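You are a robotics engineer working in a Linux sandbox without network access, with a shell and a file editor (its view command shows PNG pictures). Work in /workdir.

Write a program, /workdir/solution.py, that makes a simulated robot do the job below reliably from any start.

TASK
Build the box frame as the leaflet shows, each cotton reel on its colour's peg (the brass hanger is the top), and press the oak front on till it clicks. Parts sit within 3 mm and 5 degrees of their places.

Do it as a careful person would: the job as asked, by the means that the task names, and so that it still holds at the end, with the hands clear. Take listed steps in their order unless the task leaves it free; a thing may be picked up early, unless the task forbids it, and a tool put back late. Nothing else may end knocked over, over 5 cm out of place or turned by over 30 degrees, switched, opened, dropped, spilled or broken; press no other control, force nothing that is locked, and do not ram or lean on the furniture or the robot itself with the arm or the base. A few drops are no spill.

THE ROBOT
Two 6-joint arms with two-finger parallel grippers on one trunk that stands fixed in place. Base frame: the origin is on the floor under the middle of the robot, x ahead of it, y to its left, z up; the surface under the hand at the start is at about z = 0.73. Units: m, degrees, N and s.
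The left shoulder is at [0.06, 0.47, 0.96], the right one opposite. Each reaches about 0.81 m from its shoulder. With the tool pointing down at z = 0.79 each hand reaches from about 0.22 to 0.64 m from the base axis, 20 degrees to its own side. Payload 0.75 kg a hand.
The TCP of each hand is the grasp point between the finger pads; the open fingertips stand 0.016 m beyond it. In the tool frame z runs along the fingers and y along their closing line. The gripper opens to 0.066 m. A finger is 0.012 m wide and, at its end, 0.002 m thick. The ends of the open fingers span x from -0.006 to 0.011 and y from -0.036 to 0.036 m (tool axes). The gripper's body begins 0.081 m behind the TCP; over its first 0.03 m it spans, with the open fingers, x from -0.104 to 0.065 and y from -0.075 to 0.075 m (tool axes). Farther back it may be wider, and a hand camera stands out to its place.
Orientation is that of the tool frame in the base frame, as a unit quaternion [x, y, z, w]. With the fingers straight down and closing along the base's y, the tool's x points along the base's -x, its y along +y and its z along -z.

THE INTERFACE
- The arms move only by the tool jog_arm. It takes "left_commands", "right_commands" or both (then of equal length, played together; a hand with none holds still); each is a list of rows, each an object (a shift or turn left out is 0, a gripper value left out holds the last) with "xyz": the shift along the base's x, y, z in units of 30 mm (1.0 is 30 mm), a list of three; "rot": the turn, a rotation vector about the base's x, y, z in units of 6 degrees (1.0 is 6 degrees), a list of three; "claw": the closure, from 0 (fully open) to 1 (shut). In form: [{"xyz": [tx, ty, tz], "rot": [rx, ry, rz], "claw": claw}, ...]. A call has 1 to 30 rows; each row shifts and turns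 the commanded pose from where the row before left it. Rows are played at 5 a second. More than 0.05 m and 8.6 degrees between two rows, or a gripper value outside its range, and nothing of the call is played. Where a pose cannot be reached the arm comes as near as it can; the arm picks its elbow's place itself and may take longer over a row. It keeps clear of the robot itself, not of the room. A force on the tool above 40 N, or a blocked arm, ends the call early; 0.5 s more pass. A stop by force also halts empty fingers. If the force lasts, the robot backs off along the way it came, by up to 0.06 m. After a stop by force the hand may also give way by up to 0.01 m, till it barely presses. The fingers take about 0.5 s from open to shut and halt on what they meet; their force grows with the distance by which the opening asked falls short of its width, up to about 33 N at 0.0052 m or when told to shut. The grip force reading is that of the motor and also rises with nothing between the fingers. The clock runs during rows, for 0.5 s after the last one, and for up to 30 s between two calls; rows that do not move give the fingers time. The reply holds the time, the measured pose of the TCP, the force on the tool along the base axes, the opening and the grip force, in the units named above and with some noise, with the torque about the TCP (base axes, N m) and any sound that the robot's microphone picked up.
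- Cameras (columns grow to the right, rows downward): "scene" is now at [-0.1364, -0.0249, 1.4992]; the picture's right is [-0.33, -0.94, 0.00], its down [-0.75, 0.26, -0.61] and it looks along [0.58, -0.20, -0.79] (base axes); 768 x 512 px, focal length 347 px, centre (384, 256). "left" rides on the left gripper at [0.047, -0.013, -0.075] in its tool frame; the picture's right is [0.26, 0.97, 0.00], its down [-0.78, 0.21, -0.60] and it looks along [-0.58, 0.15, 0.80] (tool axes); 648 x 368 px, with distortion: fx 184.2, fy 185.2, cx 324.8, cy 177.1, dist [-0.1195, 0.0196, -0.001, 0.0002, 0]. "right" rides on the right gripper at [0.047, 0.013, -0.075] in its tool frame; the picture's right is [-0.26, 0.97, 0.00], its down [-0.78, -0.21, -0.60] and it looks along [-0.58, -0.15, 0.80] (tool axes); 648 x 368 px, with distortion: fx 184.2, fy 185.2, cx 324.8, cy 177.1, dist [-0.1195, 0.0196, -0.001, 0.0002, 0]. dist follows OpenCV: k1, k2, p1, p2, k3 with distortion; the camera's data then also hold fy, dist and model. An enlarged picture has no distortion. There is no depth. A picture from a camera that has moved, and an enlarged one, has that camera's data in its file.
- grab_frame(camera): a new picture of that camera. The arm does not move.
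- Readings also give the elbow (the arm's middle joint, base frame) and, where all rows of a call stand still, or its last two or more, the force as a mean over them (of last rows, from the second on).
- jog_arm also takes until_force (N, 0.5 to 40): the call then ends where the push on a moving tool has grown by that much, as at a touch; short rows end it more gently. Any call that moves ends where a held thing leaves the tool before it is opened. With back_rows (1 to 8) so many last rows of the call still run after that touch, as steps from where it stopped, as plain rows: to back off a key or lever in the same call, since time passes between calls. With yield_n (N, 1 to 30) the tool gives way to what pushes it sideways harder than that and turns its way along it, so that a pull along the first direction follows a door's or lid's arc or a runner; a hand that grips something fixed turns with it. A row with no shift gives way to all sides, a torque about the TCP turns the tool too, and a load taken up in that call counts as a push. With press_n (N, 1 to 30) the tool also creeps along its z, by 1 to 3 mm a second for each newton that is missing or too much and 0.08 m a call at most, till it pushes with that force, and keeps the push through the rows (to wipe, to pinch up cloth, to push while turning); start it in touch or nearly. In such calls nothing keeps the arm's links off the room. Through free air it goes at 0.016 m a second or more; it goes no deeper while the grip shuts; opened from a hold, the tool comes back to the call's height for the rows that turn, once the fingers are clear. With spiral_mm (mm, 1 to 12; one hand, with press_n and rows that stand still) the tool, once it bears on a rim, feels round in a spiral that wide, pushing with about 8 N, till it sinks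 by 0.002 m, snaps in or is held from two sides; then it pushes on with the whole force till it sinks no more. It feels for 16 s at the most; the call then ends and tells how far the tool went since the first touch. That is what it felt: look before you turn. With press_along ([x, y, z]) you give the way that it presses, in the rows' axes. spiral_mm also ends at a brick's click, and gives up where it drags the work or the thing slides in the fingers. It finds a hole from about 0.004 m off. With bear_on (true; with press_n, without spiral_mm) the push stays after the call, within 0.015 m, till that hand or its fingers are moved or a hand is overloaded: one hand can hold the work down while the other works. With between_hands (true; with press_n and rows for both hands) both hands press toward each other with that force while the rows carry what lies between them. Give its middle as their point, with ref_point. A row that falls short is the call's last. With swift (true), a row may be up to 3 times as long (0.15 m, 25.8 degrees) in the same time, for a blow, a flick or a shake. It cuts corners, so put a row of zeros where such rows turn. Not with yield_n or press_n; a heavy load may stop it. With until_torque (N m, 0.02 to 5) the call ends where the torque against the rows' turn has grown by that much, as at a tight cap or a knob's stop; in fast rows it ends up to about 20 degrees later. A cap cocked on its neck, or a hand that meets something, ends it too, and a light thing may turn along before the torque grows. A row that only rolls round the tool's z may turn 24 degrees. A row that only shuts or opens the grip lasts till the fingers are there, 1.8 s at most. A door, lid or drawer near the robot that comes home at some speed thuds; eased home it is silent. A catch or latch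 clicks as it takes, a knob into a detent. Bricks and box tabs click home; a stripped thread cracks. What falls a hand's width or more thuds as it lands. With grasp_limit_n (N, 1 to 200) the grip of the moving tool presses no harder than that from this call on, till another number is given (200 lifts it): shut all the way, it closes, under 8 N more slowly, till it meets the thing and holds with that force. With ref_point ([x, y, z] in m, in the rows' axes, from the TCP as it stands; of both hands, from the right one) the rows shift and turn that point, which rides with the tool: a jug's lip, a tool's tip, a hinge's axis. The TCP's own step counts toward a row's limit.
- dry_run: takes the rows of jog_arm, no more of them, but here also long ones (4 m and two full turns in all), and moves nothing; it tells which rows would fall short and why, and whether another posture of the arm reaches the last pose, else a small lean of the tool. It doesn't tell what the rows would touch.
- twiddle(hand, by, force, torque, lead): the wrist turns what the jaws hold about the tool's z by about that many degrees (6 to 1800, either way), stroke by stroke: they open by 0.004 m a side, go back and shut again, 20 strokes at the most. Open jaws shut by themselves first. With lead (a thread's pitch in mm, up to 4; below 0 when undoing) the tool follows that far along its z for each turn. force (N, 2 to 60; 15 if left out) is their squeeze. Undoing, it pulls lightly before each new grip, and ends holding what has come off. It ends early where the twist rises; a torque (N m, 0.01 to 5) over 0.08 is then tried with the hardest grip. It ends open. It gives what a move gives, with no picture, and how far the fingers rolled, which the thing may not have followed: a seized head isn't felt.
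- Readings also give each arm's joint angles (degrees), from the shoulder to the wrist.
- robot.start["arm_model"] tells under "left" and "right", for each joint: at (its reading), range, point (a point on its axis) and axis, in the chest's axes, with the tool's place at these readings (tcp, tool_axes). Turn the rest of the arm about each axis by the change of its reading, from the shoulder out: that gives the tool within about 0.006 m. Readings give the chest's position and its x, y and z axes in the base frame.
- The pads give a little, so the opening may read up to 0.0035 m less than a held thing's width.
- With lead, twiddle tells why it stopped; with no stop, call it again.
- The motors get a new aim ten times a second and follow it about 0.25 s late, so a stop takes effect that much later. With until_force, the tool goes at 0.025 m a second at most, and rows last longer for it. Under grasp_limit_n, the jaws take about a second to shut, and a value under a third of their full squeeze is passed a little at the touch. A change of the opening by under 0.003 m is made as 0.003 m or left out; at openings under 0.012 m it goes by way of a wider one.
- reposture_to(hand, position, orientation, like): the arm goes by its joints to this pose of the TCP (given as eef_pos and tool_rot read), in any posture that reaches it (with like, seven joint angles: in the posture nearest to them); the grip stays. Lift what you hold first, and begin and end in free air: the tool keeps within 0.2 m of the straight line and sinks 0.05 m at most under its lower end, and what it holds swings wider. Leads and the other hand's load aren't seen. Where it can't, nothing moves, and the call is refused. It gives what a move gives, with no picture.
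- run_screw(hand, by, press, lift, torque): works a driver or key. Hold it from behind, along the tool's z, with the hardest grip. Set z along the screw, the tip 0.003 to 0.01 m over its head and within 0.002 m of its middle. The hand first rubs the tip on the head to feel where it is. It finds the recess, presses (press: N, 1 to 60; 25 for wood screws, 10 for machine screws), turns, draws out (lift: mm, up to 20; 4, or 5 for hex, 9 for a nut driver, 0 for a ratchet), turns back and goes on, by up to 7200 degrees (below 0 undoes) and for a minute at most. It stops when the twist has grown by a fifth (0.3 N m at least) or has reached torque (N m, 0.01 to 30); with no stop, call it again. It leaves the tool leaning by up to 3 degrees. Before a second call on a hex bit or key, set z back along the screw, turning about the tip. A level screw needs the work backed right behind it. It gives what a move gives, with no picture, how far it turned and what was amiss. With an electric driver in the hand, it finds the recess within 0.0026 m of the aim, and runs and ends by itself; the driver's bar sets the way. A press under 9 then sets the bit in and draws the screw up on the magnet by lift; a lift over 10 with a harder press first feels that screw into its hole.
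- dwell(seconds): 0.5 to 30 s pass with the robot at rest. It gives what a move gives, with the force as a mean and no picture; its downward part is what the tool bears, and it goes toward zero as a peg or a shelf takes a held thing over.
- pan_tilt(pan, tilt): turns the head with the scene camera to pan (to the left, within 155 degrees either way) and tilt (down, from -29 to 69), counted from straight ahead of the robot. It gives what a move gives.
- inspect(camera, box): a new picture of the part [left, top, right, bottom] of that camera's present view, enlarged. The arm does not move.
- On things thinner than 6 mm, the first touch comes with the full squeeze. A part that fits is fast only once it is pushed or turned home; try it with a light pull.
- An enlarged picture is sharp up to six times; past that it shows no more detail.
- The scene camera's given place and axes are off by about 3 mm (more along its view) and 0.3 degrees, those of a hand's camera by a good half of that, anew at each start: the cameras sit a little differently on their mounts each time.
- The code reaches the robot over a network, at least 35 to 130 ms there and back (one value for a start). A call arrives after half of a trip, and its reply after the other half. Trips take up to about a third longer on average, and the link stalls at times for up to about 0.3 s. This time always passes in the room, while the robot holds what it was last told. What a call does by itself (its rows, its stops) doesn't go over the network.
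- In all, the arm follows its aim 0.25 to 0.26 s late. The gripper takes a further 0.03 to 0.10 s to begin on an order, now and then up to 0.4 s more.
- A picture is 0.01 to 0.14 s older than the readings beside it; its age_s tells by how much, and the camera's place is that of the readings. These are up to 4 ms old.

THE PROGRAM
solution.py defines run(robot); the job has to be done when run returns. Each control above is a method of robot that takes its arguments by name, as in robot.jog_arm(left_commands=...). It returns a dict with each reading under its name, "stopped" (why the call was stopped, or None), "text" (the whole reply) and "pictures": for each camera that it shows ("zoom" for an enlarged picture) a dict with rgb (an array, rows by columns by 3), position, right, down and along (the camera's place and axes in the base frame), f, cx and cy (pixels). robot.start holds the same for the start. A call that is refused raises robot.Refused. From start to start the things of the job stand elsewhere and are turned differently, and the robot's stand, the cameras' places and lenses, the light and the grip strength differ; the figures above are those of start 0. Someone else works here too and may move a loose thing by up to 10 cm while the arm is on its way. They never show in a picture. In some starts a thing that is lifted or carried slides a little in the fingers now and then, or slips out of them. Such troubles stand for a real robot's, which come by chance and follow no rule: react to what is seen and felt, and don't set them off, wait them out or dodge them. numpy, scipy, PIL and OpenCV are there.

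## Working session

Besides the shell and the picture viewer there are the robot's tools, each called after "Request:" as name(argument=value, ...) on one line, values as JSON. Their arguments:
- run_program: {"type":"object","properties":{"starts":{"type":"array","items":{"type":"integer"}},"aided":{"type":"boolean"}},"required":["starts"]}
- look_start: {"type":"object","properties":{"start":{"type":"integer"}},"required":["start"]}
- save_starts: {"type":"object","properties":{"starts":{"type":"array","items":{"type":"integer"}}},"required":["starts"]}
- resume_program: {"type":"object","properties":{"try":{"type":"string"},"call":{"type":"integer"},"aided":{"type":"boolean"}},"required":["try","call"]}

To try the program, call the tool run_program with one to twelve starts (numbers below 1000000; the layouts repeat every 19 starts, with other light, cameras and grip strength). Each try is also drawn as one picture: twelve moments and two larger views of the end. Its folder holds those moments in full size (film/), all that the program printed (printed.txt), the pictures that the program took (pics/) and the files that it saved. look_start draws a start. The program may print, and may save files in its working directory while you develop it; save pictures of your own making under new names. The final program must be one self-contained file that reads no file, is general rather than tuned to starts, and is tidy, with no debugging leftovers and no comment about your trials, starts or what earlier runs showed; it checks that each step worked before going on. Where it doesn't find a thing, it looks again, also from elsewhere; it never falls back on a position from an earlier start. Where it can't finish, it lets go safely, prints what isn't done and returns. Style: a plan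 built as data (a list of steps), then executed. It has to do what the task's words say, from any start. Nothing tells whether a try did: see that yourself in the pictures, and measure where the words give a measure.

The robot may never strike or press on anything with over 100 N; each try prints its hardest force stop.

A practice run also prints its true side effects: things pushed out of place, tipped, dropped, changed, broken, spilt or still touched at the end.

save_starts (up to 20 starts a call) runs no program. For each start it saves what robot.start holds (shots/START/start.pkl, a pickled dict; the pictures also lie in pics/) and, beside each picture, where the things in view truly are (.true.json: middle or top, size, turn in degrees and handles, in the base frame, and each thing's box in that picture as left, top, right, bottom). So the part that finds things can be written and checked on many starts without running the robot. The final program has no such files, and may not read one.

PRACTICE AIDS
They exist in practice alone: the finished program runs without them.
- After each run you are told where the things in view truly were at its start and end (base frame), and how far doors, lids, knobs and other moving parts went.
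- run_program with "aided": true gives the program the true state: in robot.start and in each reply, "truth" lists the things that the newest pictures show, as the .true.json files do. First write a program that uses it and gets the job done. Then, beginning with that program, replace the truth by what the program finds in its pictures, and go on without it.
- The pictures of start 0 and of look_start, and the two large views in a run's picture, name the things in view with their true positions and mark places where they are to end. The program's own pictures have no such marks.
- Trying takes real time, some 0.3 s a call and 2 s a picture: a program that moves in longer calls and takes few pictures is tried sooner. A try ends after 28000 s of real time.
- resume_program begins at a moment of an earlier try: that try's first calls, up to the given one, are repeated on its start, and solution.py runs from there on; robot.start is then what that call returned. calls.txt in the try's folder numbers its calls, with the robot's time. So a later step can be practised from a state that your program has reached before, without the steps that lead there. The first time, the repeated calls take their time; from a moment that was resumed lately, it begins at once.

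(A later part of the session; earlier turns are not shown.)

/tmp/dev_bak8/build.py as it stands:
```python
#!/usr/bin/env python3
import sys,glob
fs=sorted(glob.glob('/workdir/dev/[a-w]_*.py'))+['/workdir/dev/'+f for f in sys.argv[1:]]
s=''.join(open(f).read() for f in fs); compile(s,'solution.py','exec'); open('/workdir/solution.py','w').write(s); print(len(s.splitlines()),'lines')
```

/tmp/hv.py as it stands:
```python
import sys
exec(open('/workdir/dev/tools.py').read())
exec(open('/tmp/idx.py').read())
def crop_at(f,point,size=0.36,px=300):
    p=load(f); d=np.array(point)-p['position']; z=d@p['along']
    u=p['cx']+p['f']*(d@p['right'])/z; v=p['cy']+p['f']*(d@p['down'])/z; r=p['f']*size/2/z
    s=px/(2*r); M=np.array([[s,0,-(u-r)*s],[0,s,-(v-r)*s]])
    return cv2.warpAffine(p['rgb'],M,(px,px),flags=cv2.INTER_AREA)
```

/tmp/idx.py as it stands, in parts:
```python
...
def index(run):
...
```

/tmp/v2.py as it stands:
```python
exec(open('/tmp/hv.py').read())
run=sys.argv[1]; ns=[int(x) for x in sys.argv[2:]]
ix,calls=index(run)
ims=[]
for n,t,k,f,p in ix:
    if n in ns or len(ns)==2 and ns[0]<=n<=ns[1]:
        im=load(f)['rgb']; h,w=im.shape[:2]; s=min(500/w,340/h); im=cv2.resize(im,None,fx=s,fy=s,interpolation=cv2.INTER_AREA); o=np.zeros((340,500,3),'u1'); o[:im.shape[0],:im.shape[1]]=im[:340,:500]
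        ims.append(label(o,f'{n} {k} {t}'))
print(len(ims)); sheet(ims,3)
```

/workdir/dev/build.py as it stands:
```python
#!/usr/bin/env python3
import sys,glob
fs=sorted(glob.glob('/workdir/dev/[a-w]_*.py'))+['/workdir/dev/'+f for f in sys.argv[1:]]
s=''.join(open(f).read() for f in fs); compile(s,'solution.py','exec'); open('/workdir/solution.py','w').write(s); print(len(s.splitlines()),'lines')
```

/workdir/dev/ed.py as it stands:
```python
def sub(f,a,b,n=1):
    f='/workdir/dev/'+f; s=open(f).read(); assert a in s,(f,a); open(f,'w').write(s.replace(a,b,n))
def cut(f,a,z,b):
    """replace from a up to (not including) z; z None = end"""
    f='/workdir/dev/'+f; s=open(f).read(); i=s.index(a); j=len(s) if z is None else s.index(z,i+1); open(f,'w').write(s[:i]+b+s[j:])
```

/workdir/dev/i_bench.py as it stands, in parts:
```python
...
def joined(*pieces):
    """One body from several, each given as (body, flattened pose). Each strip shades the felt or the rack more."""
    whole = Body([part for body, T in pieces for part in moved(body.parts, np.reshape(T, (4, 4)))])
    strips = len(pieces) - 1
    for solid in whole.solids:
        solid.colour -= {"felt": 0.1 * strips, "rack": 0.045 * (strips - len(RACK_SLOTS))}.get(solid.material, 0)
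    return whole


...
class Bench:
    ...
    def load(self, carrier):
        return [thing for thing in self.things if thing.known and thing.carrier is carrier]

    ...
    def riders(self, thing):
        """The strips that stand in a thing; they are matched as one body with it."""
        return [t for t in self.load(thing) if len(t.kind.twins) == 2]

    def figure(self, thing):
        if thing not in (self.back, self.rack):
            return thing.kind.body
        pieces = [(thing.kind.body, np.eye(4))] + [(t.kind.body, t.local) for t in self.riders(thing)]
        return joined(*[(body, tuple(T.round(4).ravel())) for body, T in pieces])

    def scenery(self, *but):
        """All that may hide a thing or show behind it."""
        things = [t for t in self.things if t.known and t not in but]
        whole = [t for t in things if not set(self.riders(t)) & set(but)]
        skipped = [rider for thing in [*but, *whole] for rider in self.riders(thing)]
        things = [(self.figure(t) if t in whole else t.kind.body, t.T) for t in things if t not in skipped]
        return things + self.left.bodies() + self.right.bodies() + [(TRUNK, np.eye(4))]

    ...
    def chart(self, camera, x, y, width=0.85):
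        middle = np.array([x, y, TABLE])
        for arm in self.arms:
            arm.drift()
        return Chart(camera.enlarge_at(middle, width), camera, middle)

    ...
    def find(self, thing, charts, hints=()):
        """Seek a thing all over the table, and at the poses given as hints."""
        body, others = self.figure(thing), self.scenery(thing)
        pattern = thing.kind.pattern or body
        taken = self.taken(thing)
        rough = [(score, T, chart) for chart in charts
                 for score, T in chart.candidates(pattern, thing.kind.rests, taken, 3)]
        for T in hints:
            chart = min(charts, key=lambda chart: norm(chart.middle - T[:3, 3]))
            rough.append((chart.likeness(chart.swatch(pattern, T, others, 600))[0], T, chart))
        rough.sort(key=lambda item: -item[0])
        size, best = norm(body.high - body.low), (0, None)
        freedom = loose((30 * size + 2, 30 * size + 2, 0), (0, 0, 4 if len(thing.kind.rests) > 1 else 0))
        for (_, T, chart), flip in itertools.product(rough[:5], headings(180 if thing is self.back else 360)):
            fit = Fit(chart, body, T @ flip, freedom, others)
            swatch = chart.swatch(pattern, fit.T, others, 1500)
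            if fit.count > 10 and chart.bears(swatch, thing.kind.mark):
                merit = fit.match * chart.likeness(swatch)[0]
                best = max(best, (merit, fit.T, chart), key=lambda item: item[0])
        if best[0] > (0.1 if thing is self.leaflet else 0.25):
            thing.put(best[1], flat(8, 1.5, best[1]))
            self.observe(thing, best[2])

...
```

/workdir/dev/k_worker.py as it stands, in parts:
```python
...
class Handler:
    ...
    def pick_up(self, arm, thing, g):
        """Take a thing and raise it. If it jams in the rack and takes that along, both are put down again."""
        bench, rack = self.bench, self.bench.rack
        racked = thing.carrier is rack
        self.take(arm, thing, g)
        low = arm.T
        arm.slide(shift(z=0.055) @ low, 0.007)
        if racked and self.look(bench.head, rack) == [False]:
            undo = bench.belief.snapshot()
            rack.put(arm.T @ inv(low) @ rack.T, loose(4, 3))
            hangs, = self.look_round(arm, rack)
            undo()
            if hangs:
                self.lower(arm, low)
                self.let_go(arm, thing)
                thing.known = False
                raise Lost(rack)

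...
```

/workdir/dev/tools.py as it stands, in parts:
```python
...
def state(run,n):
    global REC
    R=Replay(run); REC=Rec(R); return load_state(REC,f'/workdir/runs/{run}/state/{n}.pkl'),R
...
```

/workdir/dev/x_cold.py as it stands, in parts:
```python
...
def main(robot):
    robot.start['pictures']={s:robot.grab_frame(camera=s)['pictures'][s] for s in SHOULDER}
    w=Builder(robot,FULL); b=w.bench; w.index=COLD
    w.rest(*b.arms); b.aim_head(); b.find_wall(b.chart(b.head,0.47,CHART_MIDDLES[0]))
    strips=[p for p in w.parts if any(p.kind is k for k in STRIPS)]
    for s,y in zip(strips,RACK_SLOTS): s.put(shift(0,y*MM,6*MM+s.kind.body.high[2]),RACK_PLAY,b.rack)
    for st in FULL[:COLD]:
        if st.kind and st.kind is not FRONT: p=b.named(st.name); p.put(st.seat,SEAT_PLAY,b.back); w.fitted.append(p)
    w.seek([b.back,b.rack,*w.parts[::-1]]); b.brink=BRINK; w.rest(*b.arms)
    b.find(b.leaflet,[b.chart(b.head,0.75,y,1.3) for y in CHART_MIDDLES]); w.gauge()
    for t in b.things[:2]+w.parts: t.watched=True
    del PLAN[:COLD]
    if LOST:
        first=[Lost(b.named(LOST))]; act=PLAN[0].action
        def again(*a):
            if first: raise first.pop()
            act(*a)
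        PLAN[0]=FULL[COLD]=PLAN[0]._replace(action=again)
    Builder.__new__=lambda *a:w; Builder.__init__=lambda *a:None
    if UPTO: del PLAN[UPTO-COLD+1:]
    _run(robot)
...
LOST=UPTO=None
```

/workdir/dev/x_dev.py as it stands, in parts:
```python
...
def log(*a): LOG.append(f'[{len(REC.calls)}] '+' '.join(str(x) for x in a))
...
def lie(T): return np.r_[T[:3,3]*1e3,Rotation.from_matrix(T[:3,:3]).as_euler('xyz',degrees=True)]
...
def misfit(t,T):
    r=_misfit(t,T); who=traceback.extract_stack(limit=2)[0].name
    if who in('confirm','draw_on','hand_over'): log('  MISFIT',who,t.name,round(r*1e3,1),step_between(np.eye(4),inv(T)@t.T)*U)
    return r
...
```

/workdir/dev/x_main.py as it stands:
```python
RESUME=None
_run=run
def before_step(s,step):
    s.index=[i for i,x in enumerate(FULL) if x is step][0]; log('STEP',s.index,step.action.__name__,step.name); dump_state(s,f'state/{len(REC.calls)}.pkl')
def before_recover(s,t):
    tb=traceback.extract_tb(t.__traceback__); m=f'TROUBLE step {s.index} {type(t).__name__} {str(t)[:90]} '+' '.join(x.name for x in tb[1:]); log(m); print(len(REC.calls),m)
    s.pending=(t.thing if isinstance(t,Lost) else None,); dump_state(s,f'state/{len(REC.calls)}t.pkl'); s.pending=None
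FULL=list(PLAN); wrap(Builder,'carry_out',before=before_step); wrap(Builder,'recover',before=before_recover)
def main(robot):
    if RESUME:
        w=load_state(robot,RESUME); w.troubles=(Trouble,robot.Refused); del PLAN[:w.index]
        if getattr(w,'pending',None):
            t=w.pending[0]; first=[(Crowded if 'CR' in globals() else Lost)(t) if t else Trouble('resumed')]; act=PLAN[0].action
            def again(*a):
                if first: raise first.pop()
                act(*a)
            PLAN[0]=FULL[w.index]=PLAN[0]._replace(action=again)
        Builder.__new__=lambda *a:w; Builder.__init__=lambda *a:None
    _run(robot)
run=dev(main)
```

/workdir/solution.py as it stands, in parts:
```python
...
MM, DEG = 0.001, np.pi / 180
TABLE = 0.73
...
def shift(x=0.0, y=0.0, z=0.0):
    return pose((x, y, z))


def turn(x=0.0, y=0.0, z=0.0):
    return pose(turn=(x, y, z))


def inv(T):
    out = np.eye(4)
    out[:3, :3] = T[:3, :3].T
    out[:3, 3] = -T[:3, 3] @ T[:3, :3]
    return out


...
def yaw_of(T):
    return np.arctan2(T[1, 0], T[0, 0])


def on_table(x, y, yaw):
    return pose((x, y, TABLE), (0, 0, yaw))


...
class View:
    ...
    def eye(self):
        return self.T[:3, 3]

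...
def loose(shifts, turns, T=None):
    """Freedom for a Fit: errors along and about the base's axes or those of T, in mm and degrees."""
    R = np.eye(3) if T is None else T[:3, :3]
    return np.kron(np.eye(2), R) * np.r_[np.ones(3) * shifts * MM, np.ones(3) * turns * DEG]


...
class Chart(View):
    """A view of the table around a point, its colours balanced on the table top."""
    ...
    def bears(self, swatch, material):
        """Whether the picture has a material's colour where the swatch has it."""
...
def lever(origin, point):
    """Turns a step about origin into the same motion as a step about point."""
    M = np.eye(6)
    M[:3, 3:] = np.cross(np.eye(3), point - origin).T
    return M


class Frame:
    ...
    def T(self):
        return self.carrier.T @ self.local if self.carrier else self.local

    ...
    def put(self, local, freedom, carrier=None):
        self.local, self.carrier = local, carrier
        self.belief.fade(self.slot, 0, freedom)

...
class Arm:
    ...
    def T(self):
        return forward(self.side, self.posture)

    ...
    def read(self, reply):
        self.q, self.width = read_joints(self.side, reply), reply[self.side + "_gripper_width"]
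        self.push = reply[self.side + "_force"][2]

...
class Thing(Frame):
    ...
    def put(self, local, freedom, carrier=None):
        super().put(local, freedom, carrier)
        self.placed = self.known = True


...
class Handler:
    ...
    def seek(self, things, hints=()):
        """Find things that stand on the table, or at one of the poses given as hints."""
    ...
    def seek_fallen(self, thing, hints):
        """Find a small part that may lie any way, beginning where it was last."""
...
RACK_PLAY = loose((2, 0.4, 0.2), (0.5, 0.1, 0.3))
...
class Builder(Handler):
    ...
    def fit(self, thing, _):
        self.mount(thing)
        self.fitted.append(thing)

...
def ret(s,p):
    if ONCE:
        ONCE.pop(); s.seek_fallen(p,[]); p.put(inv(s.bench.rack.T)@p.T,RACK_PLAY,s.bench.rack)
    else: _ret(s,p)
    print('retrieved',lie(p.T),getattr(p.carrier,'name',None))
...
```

Request:
resume_program(try="045_start148", call=533, aided=true)

```text
start 148: the program ran to its end; ended at 1172 s after 146 calls; force stops 0; side effects: none; picture: runs/049_start148/film.png
truly, at the start (base frame, m): box frame back middle [0.445, -0.079, 0.749], turned -94.0 degrees; long lining strip middle [0.327, 0.118, 0.757], turned -6.0 degrees; long lining strip middle [0.331, 0.154, 0.757], turned -6.0 degrees; short lining strip middle [0.334, 0.189, 0.757], turned -6.0 degrees; short lining strip middle [0.338, 0.225, 0.757], turned -6.0 degrees; long divider middle [0.341, 0.261, 0.752], turned -6.0 degrees; long divider middle [0.345, 0.297, 0.752], turned -6.0 degrees; short divider middle [0.348, 0.333, 0.752], turned -6.0 degrees; short divider middle [0.352, 0.369, 0.752], turned -6.0 degrees; red cotton reel middle [0.256, -0.462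, 0.744], turned -82.0 degrees; orange cotton reel middle [0.311, -0.377, 0.744], turned -90.0 degrees; yellow cotton reel middle [0.241, -0.287, 0.744], turned -96.0 degrees; green cotton reel middle [0.301, -0.42, 0.744], turned -84.0 degrees; blue cotton reel middle [0.242, -0.172, 0.744], turned -83.0 degrees; purple cotton reel middle [0.294, -0.253, 0.744], turned -78.0 degrees; pink cotton reel middle [0.262, -0.367, 0.744], turned -96.0 degrees
truly, at the end (base frame, m): box frame back middle [0.445, -0.079, 0.749], turned -94.0 degrees; long lining strip middle [0.514, -0.084, 0.761], turned 85.0 degrees; long lining strip middle [0.345, -0.071, 0.761], turned 86.0 degrees; short lining strip middle [0.437, 0.021, 0.761], turned 176.0 degrees; short lining strip middle [0.422, -0.176, 0.761], turned 176.0 degrees; long divider middle [0.457, -0.079, 0.766], turned 86.0 degrees; long divider middle [0.402, -0.075, 0.766], turned 86.0 degrees; short divider middle [0.432, -0.045, 0.766], turned 176.0 degrees; short divider middle [0.427, -0.109, 0.766], turned -4.0 degrees; red cotton reel middle [0.491, -0.017, 0.764], turned 109.0 degrees; orange cotton reel middle [0.485, -0.082, 0.764], turned -34.0 degrees; yellow cotton reel middle [0.481, -0.146, 0.764], turned -40.0 degrees; green cotton reel middle [0.435, -0.013, 0.764], turned -171.0 degrees; blue cotton reel middle [0.431, -0.078, 0.764], turned 108.0 degrees; purple cotton reel middle [0.425, -0.142, 0.764], turned -87.0 degrees; pink cotton reel middle [0.381, -0.008, 0.764], turned 78.0 degrees
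48 TROUBLE step 18 Lost the left short divider is not where it was again
retrieved [354.6 340.  751.5  13.9   0.3 174.5] rack
The box frame is built, and its front has clicked home.
calls 146 real 360 cpu 147
```

```bash
cd /workdir && awk '/STEP 18/,0' runs/049_start148/log.txt | grep -vE "lining|long div|front|fingers" | cut -c1-190 | head -48
```

```text
[48] STEP 18 again left short divider
[48] TROUBLE step 18 Lost the left short divider is not where it was again
[49]   grip right 75.5 0.0655
[54] FALLEN left short divider True [354.6 340.  751.5  13.9   0.3 174.5] [([0.356, 0.335, 0.752], -6.0, 12)]
[54] PLAN left short divider left c0.6 tip[-45.   0.   4.] lean20 cam-0 | None | left c0.1 tip[-45.   0.   4.] lean20 cam-0
[56]   obs rack True s.84n487 [ 0.  0. -0.  0.  0.  0.]
[57]   obs rack True l.82n256 [ 0.7 -0.2 -0.   0.   0.  -0. ]
[57]   obs left short divider True l.85n73 [ 0.5  0.2 -0.  -0.4  0.   0.1]
[58]   settled [ 1.5  0.3  0.4  0.   0.2 -0. ]
[59]   obs rack True l.82n223 [-0.  0.  0.  0.  0.  0.]
[59]   obs left short divider True l.76n75|l.92n81 [-1.3 -0.1 -0.  -0.2  0.   0.1]
[59]   settled [ 0.3 -0.   0.8 -0.2  0.2 -0.2]
[62]   grip left 0.0 0.0038
[64]   obs rack True s.74n503|s.74n504 [ 0.   0.1 -0.   0.   0.   0. ]
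[69]   obs back True s.90n349 r.72n275 l.76n201|s.90n350 r.72n275 l.76n201|r.72n274 s.90n350 l.75n199|l.76n199 s.90n356 r.72n271 [ 0.8  0.6 -0.  -0.  -0.   0. ]
[69]   obs left short divider True s.00n0- r.72n112 l.93n65 [ 0.1  0.4 -1.8  0.9  2.8  0.2]
[70]   settled [-0.4 -0.1  1.2 -0.2 -0.   0.2]
[73]   obs back True s.91n319 r.74n296 l.78n194 [ 0.1  0.  -0.  -0.   0.  -0. ]
[73]   obs left short divider True s.00n0- r.86n109 l.00n68 [-0.2  0.1  0.2  0.1  0.   0.1]
[78]   settled [-0.5  0.6 -0.7 -0.  -0.1 -0.2]
[83]   LOWER 0.2 [ 0.7  0.4  0.2 -0.1 -0.2  0. ] [-9.4, 16.5, 8.5]
[84]   grip left 13.8 0.0139
[88]   obs back True s.89n341 r.70n331 l.76n237|s.89n341 r.70n332 l.76n236|r.70n331 s.89n341 l.76n236|l.75n234 s.89n341 r.69n329 [ 0.1  0.1  0.1 -0.  -0.  -0. ]
[88]   obs left short divider True s.00n0- r.66n72 l.92n110|s.00n0- r.78n85 l.90n106|r.78n85 s.00n0- l.90n106|l.90n103 s.00n0- r.63n60 [ 0.4 -0.1  0.3 -0.1 -0.1  0.1]
[88]   MISFIT confirm left short divider 0.6 [ 0.4 -0.1  0.3 -0.1 -0.1  0.1]
[91]   obs back True s.88n341 l.79n293 r.69n365|s.88n341 l.79n293 r.69n365|l.79n294 s.88n341 r.69n364|r.69n365 s.88n342 l.79n294 [ 0.1  0.   0.  -0.  -0.   0. ]
[91] STEP 19 fit right short divider
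[91] PLAN right short divider left c0.0 tip[15.  0. -2.] lean40 cam180 | (array([330., -90., 950.]), 140) | right c0.1 tip[-45.   0.  -2.] lean10 cam-0
[94]   obs rack True s.82n454 [ 0.   0.1 -0.   0.   0.   0. ]
[95]   obs rack True l.81n279 [-0.4 -0.1  0.   0.  -0.   0. ]
[95]   obs right short divider True l.90n117 [-0.8 -0.1  0.  -0.2  0.   0.1]
[96]   settled [ 1.6  0.5 -0.5  0.2  0.1 -0. ]
[97]   obs rack True l.78n238|l.77n234 [-0.2  0.   0.   0.  -0.   0. ]
[97]   obs right short divider True l.82n96 [ 0. -0. -0. -0.  0.  0.]
[98]   settled [-1.   0.8  0.9  0.1 -0.2 -0. ]
[102]   grip left 0.0 0.0042
[104]   obs rack True s.72n508|s.72n498 [ 0.  0. -0.  0.  0.  0.]
[109]   obs right short divider True s.84n71 r.75n60 l.91n59 [ 0.3  0.1  0.   0.  -0.2 -0.1]
[109]   MISFIT hand_over right short divider 2.2 [ 1.9  1.   0.  -0.3  0.2  0. ]
[111]   obs right short divider True r.89n72 [ 0.  0.  0.  0.  0. -0.]
[112]   settled [ 0.3  0.1 -0.5 -0.  -0.1 -0.2]
[113]   obs right short divider True r.63n63|r.78n74 [-0.8  0.1 -1.   0.4 -2.3 -0.2]
[114]   settled [-0.1 -0.3  0.8  0.1  0.1  0.1]
[116]   grip right 0.0 0.0038
[117]   grip left 24.2 0.0241
[125]   obs back True s.89n434 l.87n390 r.56n275-|s.88n431 l.87n390 r.56n277-|l.87n392 s.89n433 r.55n276-|r.56n275 s.88n432 l.86n389 [-0.  -0.1  0.1  0.  -0.   0. ]
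[125]   obs right short divider True s.00n0- l.74n99 r.00n56 [ 0.5  0.   1.4 -0.1  2.6 -0. ]
[126]   settled [ 0.2 -0.3 -1.   0.2  0.2 -0. ]
```

```bash
cd /workdir && sed -i 's/p.put(inv(s.bench.rack.T)@p.T,RACK_PLAY/p.put(inv(s.bench.rack.T)@p.T@shift(z=.012)@turn(x=6*DEG)@shift(z=-.012),RACK_PLAY/; s/UPTO=19/UPTO=18/' solution.py
```

```text
(no output)
```

Request:
resume_program(try="045_start148", call=533, aided=true)

```text
start 148: the program ran to its end; ended at 942 s after 33 calls; force stops 0; side effects: none; picture: runs/050_start148/film.png
truly, at the start (base frame, m): box frame back middle [0.445, -0.079, 0.749], turned -94.0 degrees; long lining strip middle [0.327, 0.118, 0.757], turned -6.0 degrees; long lining strip middle [0.331, 0.154, 0.757], turned -6.0 degrees; short lining strip middle [0.334, 0.189, 0.757], turned -6.0 degrees; short lining strip middle [0.338, 0.225, 0.757], turned -6.0 degrees; long divider middle [0.341, 0.261, 0.752], turned -6.0 degrees; long divider middle [0.345, 0.297, 0.752], turned -6.0 degrees; short divider middle [0.348, 0.333, 0.752], turned -6.0 degrees; short divider middle [0.352, 0.369, 0.752], turned -6.0 degrees; red cotton reel middle [0.256, -0.462, 0.744], turned -82.0 degrees; orange cotton reel middle [0.311, -0.377, 0.744], turned -90.0 degrees; yellow cotton reel middle [0.241, -0.287, 0.744], turned -96.0 degrees; green cotton reel middle [0.301, -0.42, 0.744], turned -84.0 degrees; blue cotton reel middle [0.242, -0.172, 0.744], turned -83.0 degrees; purple cotton reel middle [0.294, -0.253, 0.744], turned -78.0 degrees; pink cotton reel middle [0.262, -0.367, 0.744], turned -96.0 degrees
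truly, at the end (base frame, m): box frame back middle [0.445, -0.079, 0.749], turned -94.0 degrees; long lining strip middle [0.514, -0.084, 0.761], turned 85.0 degrees; long lining strip middle [0.347, -0.071, 0.761], turned 86.0 degrees; short lining strip middle [0.438, 0.021, 0.761], turned 176.0 degrees; short lining strip middle [0.423, -0.176, 0.761], turned 176.0 degrees; long divider middle [0.458, -0.08, 0.766], turned 86.0 degrees; long divider middle [0.403, -0.076, 0.766], turned 86.0 degrees; short divider middle [0.356, 0.335, 0.752], turned -6.0 degrees; short divider middle [0.352, 0.369, 0.752], turned -6.0 degrees; red cotton reel middle [0.491, -0.017, 0.764], turned 109.0 degrees; orange cotton reel middle [0.485, -0.082, 0.764], turned -34.0 degrees; yellow cotton reel middle [0.481, -0.146, 0.764], turned -40.0 degrees; green cotton reel middle [0.435, -0.013, 0.764], turned -171.0 degrees; blue cotton reel middle [0.431, -0.078, 0.764], turned 108.0 degrees; purple cotton reel middle [0.425, -0.142, 0.764], turned -87.0 degrees; pink cotton reel middle [0.38, -0.009, 0.764], turned 80.0 degrees
EXC Missing the back is nowhere to be seen main:2292 seek:1592
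calls 33 real 120 cpu 79
```

```bash
cd /workdir && awk '/STEP 18/,0' runs/050_start148/log.txt | grep -vE "lining|long div|front|fingers|settled|obs back" | cut -c1-190 | head -48
```

```text
(no output)
```

```bash
cd /workdir && cat dev/e_finder.py | sed -n 1,110p; grep FIND runs/049_start148/log.txt runs/050_start148/log.txt | cut -c1-150; sed -n 48,56p dev/tools.py; sed -n 72,76p dev/tools.py
```

```text
# ---------------------------------------------------------------- finding bodies on the table by their colours

CHART_WIDTH = 0.36
CHART_MIDDLES = (-0.48, -0.12, 0.24)


def tints(log_colours):
    """Colours as points whose distance tells how unlike they are, whatever the shade."""
    return np.log(np.exp(log_colours) + 25) @ (WEIGH_COLOUR * [2.2, 3.4, 3.4])


class Chart(View):
    """A view of the table around a point, its colours balanced on the table top."""

    def __init__(self, picture, camera, middle):
        super().__init__(picture, camera)
        self.middle = middle
        at = self.project(self.middle + grid(0.2, 0.3, 0.01))
        shown = self.shows(at)
        seen = np.log(np.maximum(self.sample(at[shown | (shown.sum() < 30)][None])[0], 1))
        plain = np.median(seen, 0)
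        for _ in range(4):
            plain = np.median(seen[np.argsort(norm((seen - plain) @ WEIGH_COLOUR))[:len(seen) // 3]], 0)
        self.tints = np.float32(tints(np.log(np.maximum(self.rgb, 1)) - plain + np.log(COLOURS["table"])))

    def swatch(self, body, T, others=(), most=120):
        """Points on and around the body, the tints expected there, and their weights."""
        at = self.project(apply(T, body.corners))
        low, size = at.min(0), np.ptp(at, axis=0)
        pitch = np.sqrt(size.prod()) / 40
        u, v = (np.arange(a - 7 * pitch, a + b + 7 * pitch, pitch) for a, b in zip(low, size))
        rays = self.rays(np.stack(np.meshgrid(u, v), -1).reshape(-1, 2))
        depth, colour, owner = cast(self.eye, rays, [(body, T)] + list(others))
        near = cv2.dilate(np.uint8(owner == 0).reshape(len(v), -1), np.ones((9, 9))).ravel() > 0
        depth = np.where(owner < 0, (TABLE - self.eye[2]) / rays[:, 2], depth)
        rng = np.random.default_rng(0)
        inside = rng.permutation(np.flatnonzero(owner == 0))[:most * 2 // 3]
        around = rng.permutation(np.flatnonzero(near & (owner != 0)))[:most // 3]
        ids = np.r_[inside, around]
        weight = np.repeat([0.7 / max(len(inside), 1), 0.3 / max(len(around), 1)], [len(inside), len(around)])
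        return self.eye + rays[ids] * depth[ids, None], np.float32(tints(colour[ids])), np.float32(weight)

    def likeness(self, swatch, offsets=np.zeros((1, 3))):
        """How well (1 at best) the swatch suits the picture when it is shifted by each offset."""
        points, expected, weight = swatch
        if not len(points):
            return np.zeros(len(offsets))
        p = np.float32(apply(inv(self.T), points))[None] + np.float32(offsets @ self.T[:3, :3])[:, None]
        at = p[..., :2] / p[..., 2:] * np.float32(self.focal) + np.float32(self.centre)
        seen = cv2.remap(self.tints, at, None, cv2.INTER_NEAREST).transpose(0, 2, 1)
        overall = 0.4 * norm(seen @ weight - weight @ expected) ** 2 + 1e-3
        seen, expected = seen - (seen @ weight)[..., None], (expected - weight @ expected).T
        return 2 * ((seen * expected) @ weight).sum(1) / (((seen ** 2 + expected ** 2) @ weight).sum(1) + overall)

    def bears(self, swatch, material):
        """Whether the picture has a material's colour where the swatch has it."""
        points, expected, _ = swatch
        own = norm((expected - tints(np.log(COLOURS[material]))) * [0.6, 1, 1]) < 0.55
        if not own.any():
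            return False
        seen = cv2.remap(self.tints, np.float32(self.project(points[own]))[None], None, cv2.INTER_LINEAR)[0]
        rivals = tints(np.log([COLOURS[name] for name in (material, "table", *REEL_COLOURS)]))
        unlike = norm((rivals[0] + np.median(seen - expected[own], 0) - rivals) * [0.7, 1, 1])
        return unlike[0] < min(2.2, unlike.min() + 0.3)

    def candidates(self, body, rests, others, count):
        """The likeliest (likeness, pose) in the chart; rests are the ways that the body may lie at the origin."""
        offsets = grid(0.3, CHART_WIDTH / 4, np.clip(norm(body.high - body.low) / 40, 3 * MM, 12 * MM))
        found = []
        for side in (-1, 1):
            poses = [shift(self.middle[0], self.middle[1] + side * CHART_WIDTH / 4) @ rest for rest in rests]
            scores = np.array([self.likeness(self.swatch(body, T), offsets) for T in poses])
            for other, T in others:
                inside = apply(inv(T), poses[0][:3, 3] + offsets)[:, :2]
                scores[:, ((inside > other.low[:2]) & (inside < other.high[:2])).all(1)] = -1
            for _ in range(count):
                k, g = np.unravel_index(scores.argmax(), scores.shape)
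                found.append((scores[k, g], shift(*offsets[g]) @ poses[k]))
                scores[:, norm(offsets - offsets[g]) < 0.02] = -1
        return found

    def evidence(self, material, others):
        """Maps at half size: how much more a pixel looks like a material than like what is known there; its depth."""
        u, v = np.meshgrid(*(np.arange(0.5, n - 1, 2) for n in self.size))
        depth, known, _ = cast(self.eye, self.rays(np.dstack([u, v]).reshape(-1, 2)), others)
        seen = cv2.resize(self.tints, u.shape[::-1], interpolation=cv2.INTER_AREA).reshape(-1, 3)

        def odds(colour):
            return np.log(0.05 + sum(np.exp(-2 * abs(shade) - 3 * norm(seen - tints(colour - shade)) ** 2)
                                     for shade in (-0.25, 0, 0.25, 0.5, 0.75)))

        own = np.log(COLOURS[material])
        gain = np.maximum(odds(own), odds(own - 0.4)) - odds(known)
        return np.float32(gain.reshape(u.shape)), np.float32(depth.reshape(u.shape))


def tumbled(kind, charts, others, count):
    """Poses, turned any way, in which a thing would account for spots of its colour in all the charts at once."""
    rng, solid = np.random.default_rng(0), kind.hull.solids[0]
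    ways = rng.uniform(solid.low, solid.high, (60, 3))
    outward = ways @ solid.planes[:, :3].T / -solid.planes[:, 3]
    points, faces = ways / outward.max(1)[:, None], solid.planes[outward.argmax(1)]
    maps = [chart.evidence(kind.mark, others) for chart in charts]

    def score(guesses, blur):
        R = Rotation.from_euler("xyz", guesses[:, 3:]).inv().as_matrix()
        spots, normals, scores = guesses[:, None, :3] + points @ R, faces[:, :3] / -faces[:, 3:] @ R, []
        for chart, (gain, depth) in zip(charts, maps):
runs/049_start148/log.txt:[8] FIND back False [0. 0. 0. 0. 0. 0.]
runs/049_start148/log.txt:[8] FIND rack True [336.3 246.8 730.    0.    0.   -5.2]
runs/049_start148/log.txt:[8] FIND oak front True [ 456.6 -379.6  730.    -0.     0.    93. ]
runs/049_start148/log.txt:[11] FIND back False [0. 0. 0. 0. 0. 0.]
runs/049_start148/log.txt:[15] FIND back False [0. 0. 0. 0. 0. 0.]
runs/049_start148/log.txt:[18] FIND back False [0. 0. 0. 0. 0. 0.]
runs/049_start148/log.txt:[22] FIND back False [0. 0. 0. 0. 0. 0.]
runs/049_start148/log.txt:[25] FIND back True [435.1 -85.5 730.   -0.   -0.  -93.9]
runs/049_start148/log.txt:[29] FIND leaflet True [ 646.5 -176.6  730.1   -0.    -0.     7.5]
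runs/050_start148/log.txt:[8] FIND back False [0. 0. 0. 0. 0. 0.]
runs/050_start148/log.txt:[8] FIND rack True [336.5 246.5 730.    0.    0.   -5.2]
runs/050_start148/log.txt:[8] FIND oak front True [ 456.8 -379.7  730.    -0.     0.    93. ]
runs/050_start148/log.txt:[11] FIND back False [0. 0. 0. 0. 0. 0.]
runs/050_start148/log.txt:[15] FIND back False [0. 0. 0. 0. 0. 0.]
runs/050_start148/log.txt:[18] FIND back False [0. 0. 0. 0. 0. 0.]
runs/050_start148/log.txt:[22] FIND back False [0. 0. 0. 0. 0. 0.]
runs/050_start148/log.txt:[25] FIND back False [0. 0. 0. 0. 0. 0.]
runs/050_start148/log.txt:[30] FIND back False [0. 0. 0. 0. 0. 0.]
runs/050_start148/log.txt:[33] FIND back False [0. 0. 0. 0. 0. 0.]
def replay(d,stop=None,src=None):
    """Run a solution on recorded replies; returns its globals and the locals of the frames where it ended."""
    R=Replay(d,stop); G={'__name__':'sol'}; f=src or R.d+'/solution.py'; exec(compile(open(f).read(),f,'exec'),G); os.makedirs('/tmp/rp',exist_ok=True); os.chdir('/tmp/rp'); L={}
    try: G['run'](R)
    except End as e:
        print('END',e); tb=e.__traceback__
        while tb: L[tb.tb_frame.f_code.co_name]=dict(tb.tb_frame.f_locals); tb=tb.tb_next
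    os.chdir('/workdir'); return G,L
if os.path.exists('/tmp/a.png'): os.remove('/tmp/a.png')
def pics_of(run):
    R=Replay(run); return R
def state(run,n):
    global REC
    R=Replay(run); REC=Rec(R); return load_state(REC,f'/workdir/runs/{run}/state/{n}.pkl'),R
```

```bash
cd /workdir && python - <<'E'
exec(open('dev/ed.py').read())
f='i_bench.py'
sub(f,'''        """Seek a thing all over the table, and at the poses given as hints."""
''','''        """Seek a thing all over the table, and at the poses given as hints.

        Once strips stand in the back they may hide its hanger; it is then taken to head about as it did.
        """
''')
sub(f,'''            if fit.count > 10 and chart.bears(swatch, thing.kind.mark):
''','''            boxed = thing is self.back and self.riders(thing)
            if fit.count > 10 and (fit.T[:, 0] @ thing.T[:, 0] > 0 if boxed else chart.bears(swatch, thing.kind.mark)):
''')
sub('x_cold.py',"    w.seek([b.back,","    b.back.local=on_table(0,0,YAW*DEG); w.seek([b.back,")
E
cat > /tmp/fb.py <<'E'
exec(open('/tmp/hv.py').read())
import time
# re-find the boxed back in head pictures of logged runs (any wide picture), from a wrong place
for run in sys.argv[1:]:
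  for d in sorted(glob.glob(f'/workdir/runs/{run}*')):
    L=open(d+'/log.txt').read().split('\n'); ix,calls=index(os.path.basename(d)); out=[]
    for st in (14,17,20):
        n=[int(l[1:l.index(']')]) for l in L if f'STEP {st} ' in l]
        if not n: continue
        w,R=state(os.path.basename(d),n[0]); b=w.bench; T=b.back.T.copy()
        c=[x for x in ix if x[0]<=n[0] and x[2]=='H'][-1]
        ch=Chart(load(c[3]),b.head,np.array([0.47,-0.12,TABLE]))
        b.back.local=shift(.07,.06)@T; b.back.known=False
        ms=[]; _l=Chart.likeness
        b.find(b.back,[ch]); out.append((st,b.back.known,round(misfit(b.back,T)*1e3,1),round(MERIT[0],2)))
    print(os.path.basename(d),round(yaw_of(T)/DEG),out,flush=True)
E
python dev/build.py x_dev.py x_main.py; head -5 dev/tools.py; sed -i 's/^        if best\[0\] > (0.1 if thing is self.leaflet else 0.25):/        MERIT[:]=best\n&/; s/^MM, DEG = .*/&; MERIT=[]/' solution.py; timeout 560 python /tmp/fb.py 035 2>&1 | tail -14
```

```text
2286 lines
import sys,pickle,json,glob,os,time
from PIL import Image
for f in sorted(glob.glob('/workdir/dev/[a-w]_*.py')): exec(compile(open(f).read(),f,'exec'))
exec(open('/workdir/dev/par.py').read())
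np.set_printoptions(precision=2,suppress=True,linewidth=200)
Traceback (most recent call last):
  File "/tmp/fb.py", line 10, in <module>
    w,R=state(os.path.basename(d),n[0]); b=w.bench; T=b.back.T.copy()
        ~~~~~^^^^^^^^^^^^^^^^^^^^^^^^^^
  File "<string>", line 76, in state
NameError: name 'Rec' is not defined
```

```bash
cd /workdir && python - <<'E'
s=open('/tmp/fb.py').read()
s=s.replace("import time\n","import time\nexec(open('/workdir/solution.py').read()); DRAW=False\n")
open('/tmp/fb.py','w').write(s)
E
timeout 570 python /tmp/fb.py 035 2>&1 | tail -14
```

```text
035_start112 -97 [(14, True, np.float64(0.2), np.float64(0.37)), (17, True, np.float64(0.6), np.float64(0.46)), (20, True, np.float64(0.7), np.float64(0.34))]
035_start113 -179 [(14, False, np.float64(92.2), np.float64(0.22)), (17, False, np.float64(92.2), np.float64(0.2)), (20, True, np.float64(0.8), np.float64(0.27))]
035_start114 -95 [(14, True, np.float64(0.6), np.float64(0.35)), (17, True, np.float64(0.9), np.float64(0.34)), (20, False, np.float64(92.2), np.float64(0.24))]
035_start115 -89 [(14, True, np.float64(0.4), np.float64(0.41)), (17, True, np.float64(0.1), np.float64(0.32)), (20, True, np.float64(0.6), np.float64(0.42))]
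035_start116 92 [(14, True, np.float64(1.0), np.float64(0.33)), (17, True, np.float64(1.6), np.float64(0.38)), (20, True, np.float64(1.9), np.float64(0.47))]
035_start117 -89 [(14, True, np.float64(0.3), np.float64(0.31)), (17, True, np.float64(0.2), np.float64(0.26)), (20, True, np.float64(0.5), np.float64(0.33))]
035_start118 -88 [(14, True, np.float64(0.3), np.float64(0.3)), (17, False, np.float64(92.2), np.float64(0.23)), (20, True, np.float64(0.7), np.float64(0.28))]
035_start119 -87 [(14, True, np.float64(0.4), np.float64(0.32)), (17, True, np.float64(0.4), np.float64(0.26)), (20, True, np.float64(1.0), np.float64(0.33))]
035_start120 -86 [(14, False, np.float64(92.2), np.float64(0.13)), (17, True, np.float64(0.6), np.float64(0.29)), (20, True, np.float64(0.6), np.float64(0.35))]
035_start121 -79 [(14, False, np.float64(92.2), np.float64(0.16)), (17, False, np.float64(92.2), np.float64(0.15)), (20, False, np.float64(92.2), np.float64(0.18))]
035_start122 -173 [(14, False, np.float64(92.2), np.float64(0.15)), (17, False, np.float64(92.2), np.float64(0.17)), (20, False, np.float64(92.2), np.float64(0.19))]
035_start123 -179 [(14, False, np.float64(92.2), np.float64(0.21)), (17, False, np.float64(92.2), np.float64(0.24)), (20, True, np.float64(1.5), np.float64(0.29))]
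```

```bash
cd /workdir && python - <<'E'
exec(open('dev/ed.py').read())
f='i_bench.py'
sub(f,"    strips = len(pieces) - 1\n","    strips = sum(body.high[0] > 0.05 for body, _ in pieces[1:])\n")
sub(f,'''    def figure(self, thing):
        if thing not in (self.back, self.rack):
            return thing.kind.body
        pieces = [(thing.kind.body, np.eye(4))] + [(t.kind.body, t.local) for t in self.riders(thing)]''','''    def figure(self, thing, riders=None):
        if thing not in (self.back, self.rack):
            return thing.kind.body
        pieces = [(thing.kind.body, np.eye(4))] + [(t.kind.body, t.local) for t in riders or self.riders(thing)]''')
sub(f,"        body, others = self.figure(thing), self.scenery(thing)\n        pattern","        body, others = self.figure(thing, self.load(thing)), self.scenery(thing, *self.load(thing))\n        pattern")
E
python dev/build.py x_dev.py x_main.py; sed -i 's/^        if best\[0\] > (0.1 if thing is self.leaflet else 0.25):/        MERIT[:]=best\n&/; s/^MM, DEG = .*/&; MERIT=[]/' solution.py; sed -i 's/out.append((st,b.back.known,round(misfit(b.back,T)\*1e3,1),round(MERIT\[0\],2)))/out.append(f"{st} {b.back.known} {misfit(b.back,T)*1e3:.1f} {MERIT[0]:.2f} e{0 if MERIT[1] is None else norm((MERIT[1]-T)[:3,3])*1e3:.0f}")/' /tmp/fb.py; nproc; (timeout 570 python /tmp/fb.py 035_start11 2>&1 | tail -14)& timeout 570 python /tmp/fb.py 035_start12; wait
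```

```text
2286 lines
2
035_start120 -86 ['14 True 0.4 0.39 e0', '17 True 0.6 0.47 e0', '20 True 0.6 0.46 e0']
035_start121 -79 ['14 False 92.2 0.05 e11', '17 True 0.4 0.27 e0', '20 True 0.4 0.32 e0']
035_start122 -173 ['14 True 0.4 0.35 e0', '17 True 0.4 0.29 e0', '20 True 0.6 0.35 e0']
035_start123 -179 ['14 True 0.3 0.43 e0', '17 True 0.7 0.41 e1', '20 True 1.5 0.46 e2']
035_start112 -97 ['14 True 0.2 0.58 e0', '17 True 0.6 0.74 e0', '20 True 0.7 0.61 e1']
035_start113 -179 ['14 True 0.7 0.46 e0', '17 True 0.5 0.29 e0', '20 True 0.8 0.42 e1']
035_start114 -95 ['14 True 0.6 0.47 e0', '17 True 0.9 0.57 e1', '20 True 1.0 0.51 e1']
035_start115 -89 ['14 True 0.4 0.54 e0', '17 True 0.1 0.64 e0', '20 True 0.6 0.63 e0']
035_start116 92 ['14 True 1.0 0.69 e1', '17 True 1.6 0.64 e1', '20 True 1.9 0.61 e2']
035_start117 -89 ['14 True 0.3 0.39 e0', '17 True 0.2 0.47 e0', '20 True 0.5 0.34 e0']
035_start118 -88 ['14 True 0.3 0.39 e0', '17 True 0.7 0.45 e0', '20 True 0.7 0.46 e0']
035_start119 -87 ['14 True 0.4 0.41 e0', '17 True 0.4 0.53 e0', '20 True 1.0 0.53 e1']
```

```bash
cd /workdir && python dev/build.py x_dev.py x_main.py x_cold.py; cat > /tmp/tail148.py <<'E'
COLD=18; BRINK=0.24; LOST='left short divider'; UPTO=18; YAW=-94
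_ret=Builder.retrieve; ONCE=[1]
def ret(s,p):
    if ONCE:
        ONCE.pop(); s.seek_fallen(p,[]); p.put(inv(s.bench.rack.T)@p.T@shift(z=.012)@turn(x=np.sign(p.T[2,1])*6*DEG)@shift(z=-.012),RACK_PLAY,s.bench.rack)
    else: _ret(s,p)
    print('retrieved',lie(p.T),getattr(p.carrier,'name',None))
Builder.retrieve=ret
E
cat /tmp/tail148.py >> solution.py
```

```text
2310 lines
```

Request:
resume_program(try="045_start148", call=533, aided=true)

```text
start 148: the program ran to its end; ended at 1080 s after 107 calls; force stops 0; side effects: none; picture: runs/051_start148/film.png
truly, at the start (base frame, m): box frame back middle [0.445, -0.079, 0.749], turned -94.0 degrees; long lining strip middle [0.327, 0.118, 0.757], turned -6.0 degrees; long lining strip middle [0.331, 0.154, 0.757], turned -6.0 degrees; short lining strip middle [0.334, 0.189, 0.757], turned -6.0 degrees; short lining strip middle [0.338, 0.225, 0.757], turned -6.0 degrees; long divider middle [0.341, 0.261, 0.752], turned -6.0 degrees; long divider middle [0.345, 0.297, 0.752], turned -6.0 degrees; short divider middle [0.348, 0.333, 0.752], turned -6.0 degrees; short divider middle [0.352, 0.369, 0.752], turned -6.0 degrees; red cotton reel middle [0.256, -0.462, 0.744], turned -82.0 degrees; orange cotton reel middle [0.311, -0.377, 0.744], turned -90.0 degrees; yellow cotton reel middle [0.241, -0.287, 0.744], turned -96.0 degrees; green cotton reel middle [0.301, -0.42, 0.744], turned -84.0 degrees; blue cotton reel middle [0.242, -0.172, 0.744], turned -83.0 degrees; purple cotton reel middle [0.294, -0.253, 0.744], turned -78.0 degrees; pink cotton reel middle [0.262, -0.367, 0.744], turned -96.0 degrees
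truly, at the end (base frame, m): box frame back middle [0.445, -0.079, 0.749], turned -94.0 degrees; long lining strip middle [0.515, -0.084, 0.761], turned 86.0 degrees; long lining strip middle [0.347, -0.071, 0.761], turned 86.0 degrees; short lining strip middle [0.439, 0.021, 0.761], turned 176.0 degrees; short lining strip middle [0.423, -0.176, 0.761], turned 176.0 degrees; long divider middle [0.459, -0.079, 0.766], turned 85.0 degrees; long divider middle [0.404, -0.075, 0.766], turned 85.0 degrees; short divider middle [0.434, -0.045, 0.766], turned -4.0 degrees; short divider middle [0.348, 0.365, 0.752], turned -5.0 degrees; red cotton reel middle [0.491, -0.017, 0.764], turned 109.0 degrees; orange cotton reel middle [0.485, -0.082, 0.764], turned -34.0 degrees; yellow cotton reel middle [0.481, -0.146, 0.764], turned -40.0 degrees; green cotton reel middle [0.435, -0.013, 0.764], turned -171.0 degrees; blue cotton reel middle [0.431, -0.078, 0.764], turned 108.0 degrees; purple cotton reel middle [0.425, -0.142, 0.764], turned -87.0 degrees; pink cotton reel middle [0.38, -0.009, 0.764], turned 80.0 degrees
30 TROUBLE step 18 Lost the left short divider is not where it was again
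retrieved [353.8 339.7 751.9 -20.1  -0.4  -5.6] rack
58 TROUBLE step 18 Lost the rack is not where it was again fit mount fetch pick_up
retrieved [359.3 338.9 756.4 -27.9   1.8  -5.4] None
The box frame is built, and its front has clicked home.
calls 107 real 259 cpu 105
```

```bash
cd /workdir && grep FIND runs/051_start148/log.txt | head -3; awk '/STEP 18/,0' runs/051_start148/log.txt | grep -vE "lining|long div|front|fingers|settled|obs back" | cut -c1-190 | head -48
```

```text
[8] FIND back True [427.  -73.1 730.    0.    0.  -94.1]
[8] FIND rack True [335.4 247.6 730.    0.    0.   -5.3]
[8] FIND oak front True [ 456.4 -379.6  730.    -0.     0.    93. ]
[30] STEP 18 again left short divider
[30] TROUBLE step 18 Lost the left short divider is not where it was again
[31]   grip right 75.5 0.0655
[36] FALLEN left short divider True [353.9 340.9 751.6 -14.1  -0.4  -5.6] [([0.356, 0.335, 0.752], -6.0, 12)]
[36] PLAN left short divider left c1.1 tip[45.  0.  4.] lean10 cam180 | None | left c0.6 tip[45.  0.  4.] lean10 cam180
[38]   obs rack True s.82n474 [ 0.  0. -0.  0.  0.  0.]
[39]   obs rack True l.79n288|l.81n298 [ 0.8 -0.2 -0.   0.   0.  -0.1]
[39]   obs left short divider True l.71n59|l.77n62 [ 1.  -0.6 -0.   0.8 -0.   0.3]
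[41]   obs rack True l.80n287 [ 0.2  0.  -0.   0.   0.  -0. ]
[41]   obs left short divider True l.65n52|l.67n54 [-0.1 -0.1 -0.   0.  -0.   0.1]
[44]   grip left 0.0 0.0046
[46]   obs rack False s.02n17-|s.12n99- [0. 0. 0. 0. 0. 0.]
[49]   obs rack True s.24n200- r.28n58- l.46n135|s.25n200- r.27n55- l.45n134|r.27n55- s.25n200- l.45n134|l.45n134 s.12n90- r.13n25- [ 1.2 -6.1 -2.  -0.3  3.7  0.9]
[56]   LOWER 5.4 [ 3.2  0.3  5.4 -0.2 -0.7  0.2] [-5.1, 6.0, 21.9]
[57]   grip left 21.8 0.0218
[58] TROUBLE step 18 Lost the rack is not where it was again fit mount fetch pick_up
[59]   grip left 31.8 0.0317
[62]   grip left 66.0 0.0657
[65]   obs rack True s.70n331|s.70n331 [ 0.  0. -0.  0.  0.  0.]
[65] FIND rack True [353.4 242.6 729.9   0.1   0.1  -4.2]
[68] FALLEN left short divider True [359.3 338.9 756.4 -27.9   1.8  -5.4] [([0.36, 0.333, 0.757], -6.0, 24)]
[68] PLAN left short divider left c6.4 tip[-45.   0.   4.] lean-20 cam180 | None | left c0.1 tip[-45.   0.   4.] lean-20 cam180
[71]   obs left short divider True l.94n63 [ 0.2 -0.4  0.   0.4  0.1  0.2]
[73]   obs left short divider True l.62n46|l.84n77 [-0.4 -0.3  1.2  2.7 -0.2  0.2]
[78]   grip left 0.0 0.0038
[83]   obs left short divider True s.00n0- r.69n104 l.96n44 [-0.5  0.1 -0.5  0.   0.3  0. ]
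[87]   obs left short divider True s.00n0- r.66n109 l.96n45|s.00n0- r.65n107 l.96n45|r.65n107 s.00n0- l.96n45|l.94n46 s.00n0- r.65n107 [-0.  0. -0.  0.  0. -0.]
[99]   LOWER -0.0 [ 1.   0.6 -0.  -0.2 -0.2  0.1] [0.4, -3.2, 8.4]
[100]   grip left 15.8 0.0158
[104]   obs left short divider True s.80n25 r.64n64 l.68n73|s.83n30 r.67n63 l.67n69|r.78n86 s.92n33 l.75n150|l.74n79 s.96n22 r.80n83 [ 0.5  0.6  0.2  2.6 -0.1 -0.2]
[104]   MISFIT confirm left short divider 1.7 [ 0.5  0.6  0.1  2.6 -0.1 -0.2]
```

```bash
cd /workdir && python - <<'E'
exec(open('dev/ed.py').read())
f='k_worker.py'
sub(f,"        racked = thing.carrier is rack\n","        racked, slot = thing.carrier is rack, thing.local[:3, 3]\n")
sub(f,"rack.T, loose(4, 3))","rack.T, lever(slot, 0) @ loose(3, (8, 2, 1)))")
E
python dev/build.py x_dev.py x_main.py x_cold.py; cat /tmp/tail148.py >> solution.py; sed -n 84,102p dev/tools.py; python /tmp/v2.py 051_start148 46 49
```

```text
2310 lines
    return out
def is_grip(c): 
    rows=[v for k,v in c[1].items() if k.endswith('_commands')]
    return c[0]=='jog_arm' and 'claw' in rows[0][0] and len(rows[0])==3 and all(np.abs(r['xyz']).max()<1e-9 for r in rows[0])
class Loose(Replay):
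    def __getattr__(s,name):
        def f(**kw):
            sync=lambda c:c[0]!='jog_arm' or is_grip(c)
            k=s.k
            while k<s.stop and not sync(s.calls[k]): k+=1
            if not sync((name,kw)):
                s.k=k; r=s.calls[max(j for j in range(k) if 'left_eef_pos' in s.calls[j][2])][2]; return dict(r,pictures={})
            if k>=s.stop or s.calls[k][0]!=name or s.calls[k][1].get('camera')!=kw.get('camera'): raise End(f'call {k+1} {name} {kw.get("camera")}')
            s.k=k+1; return s.reply(s.k)
        return f
def rerun(d,first=0,stop=None,src='/workdir/solution.py'):
    R=Loose(d,stop); G={'__name__':'sol'}; exec(compile(open(src).read(),src,'exec'),G); out='/tmp/rp/'+d; os.makedirs(out,exist_ok=True); os.chdir(out)
    G['log']=lambda *a:G['LOG'].append(f'[{R.k}] '+' '.join(str(x) for x in a)); G['dump_state']=lambda *a:0; G['DRAW']=False
    return R,GTraceback (most recent call last):
  File "/tmp/v2.py", line 3, in <module>
    ix,calls=index(run)
             ~~~~~^^^^^
  File "<string>", line 7, in index
AssertionError: (53, 287)
```

View /tmp/a.png

```text
The path /tmp/a.png does not exist. Please provide a valid path.
```

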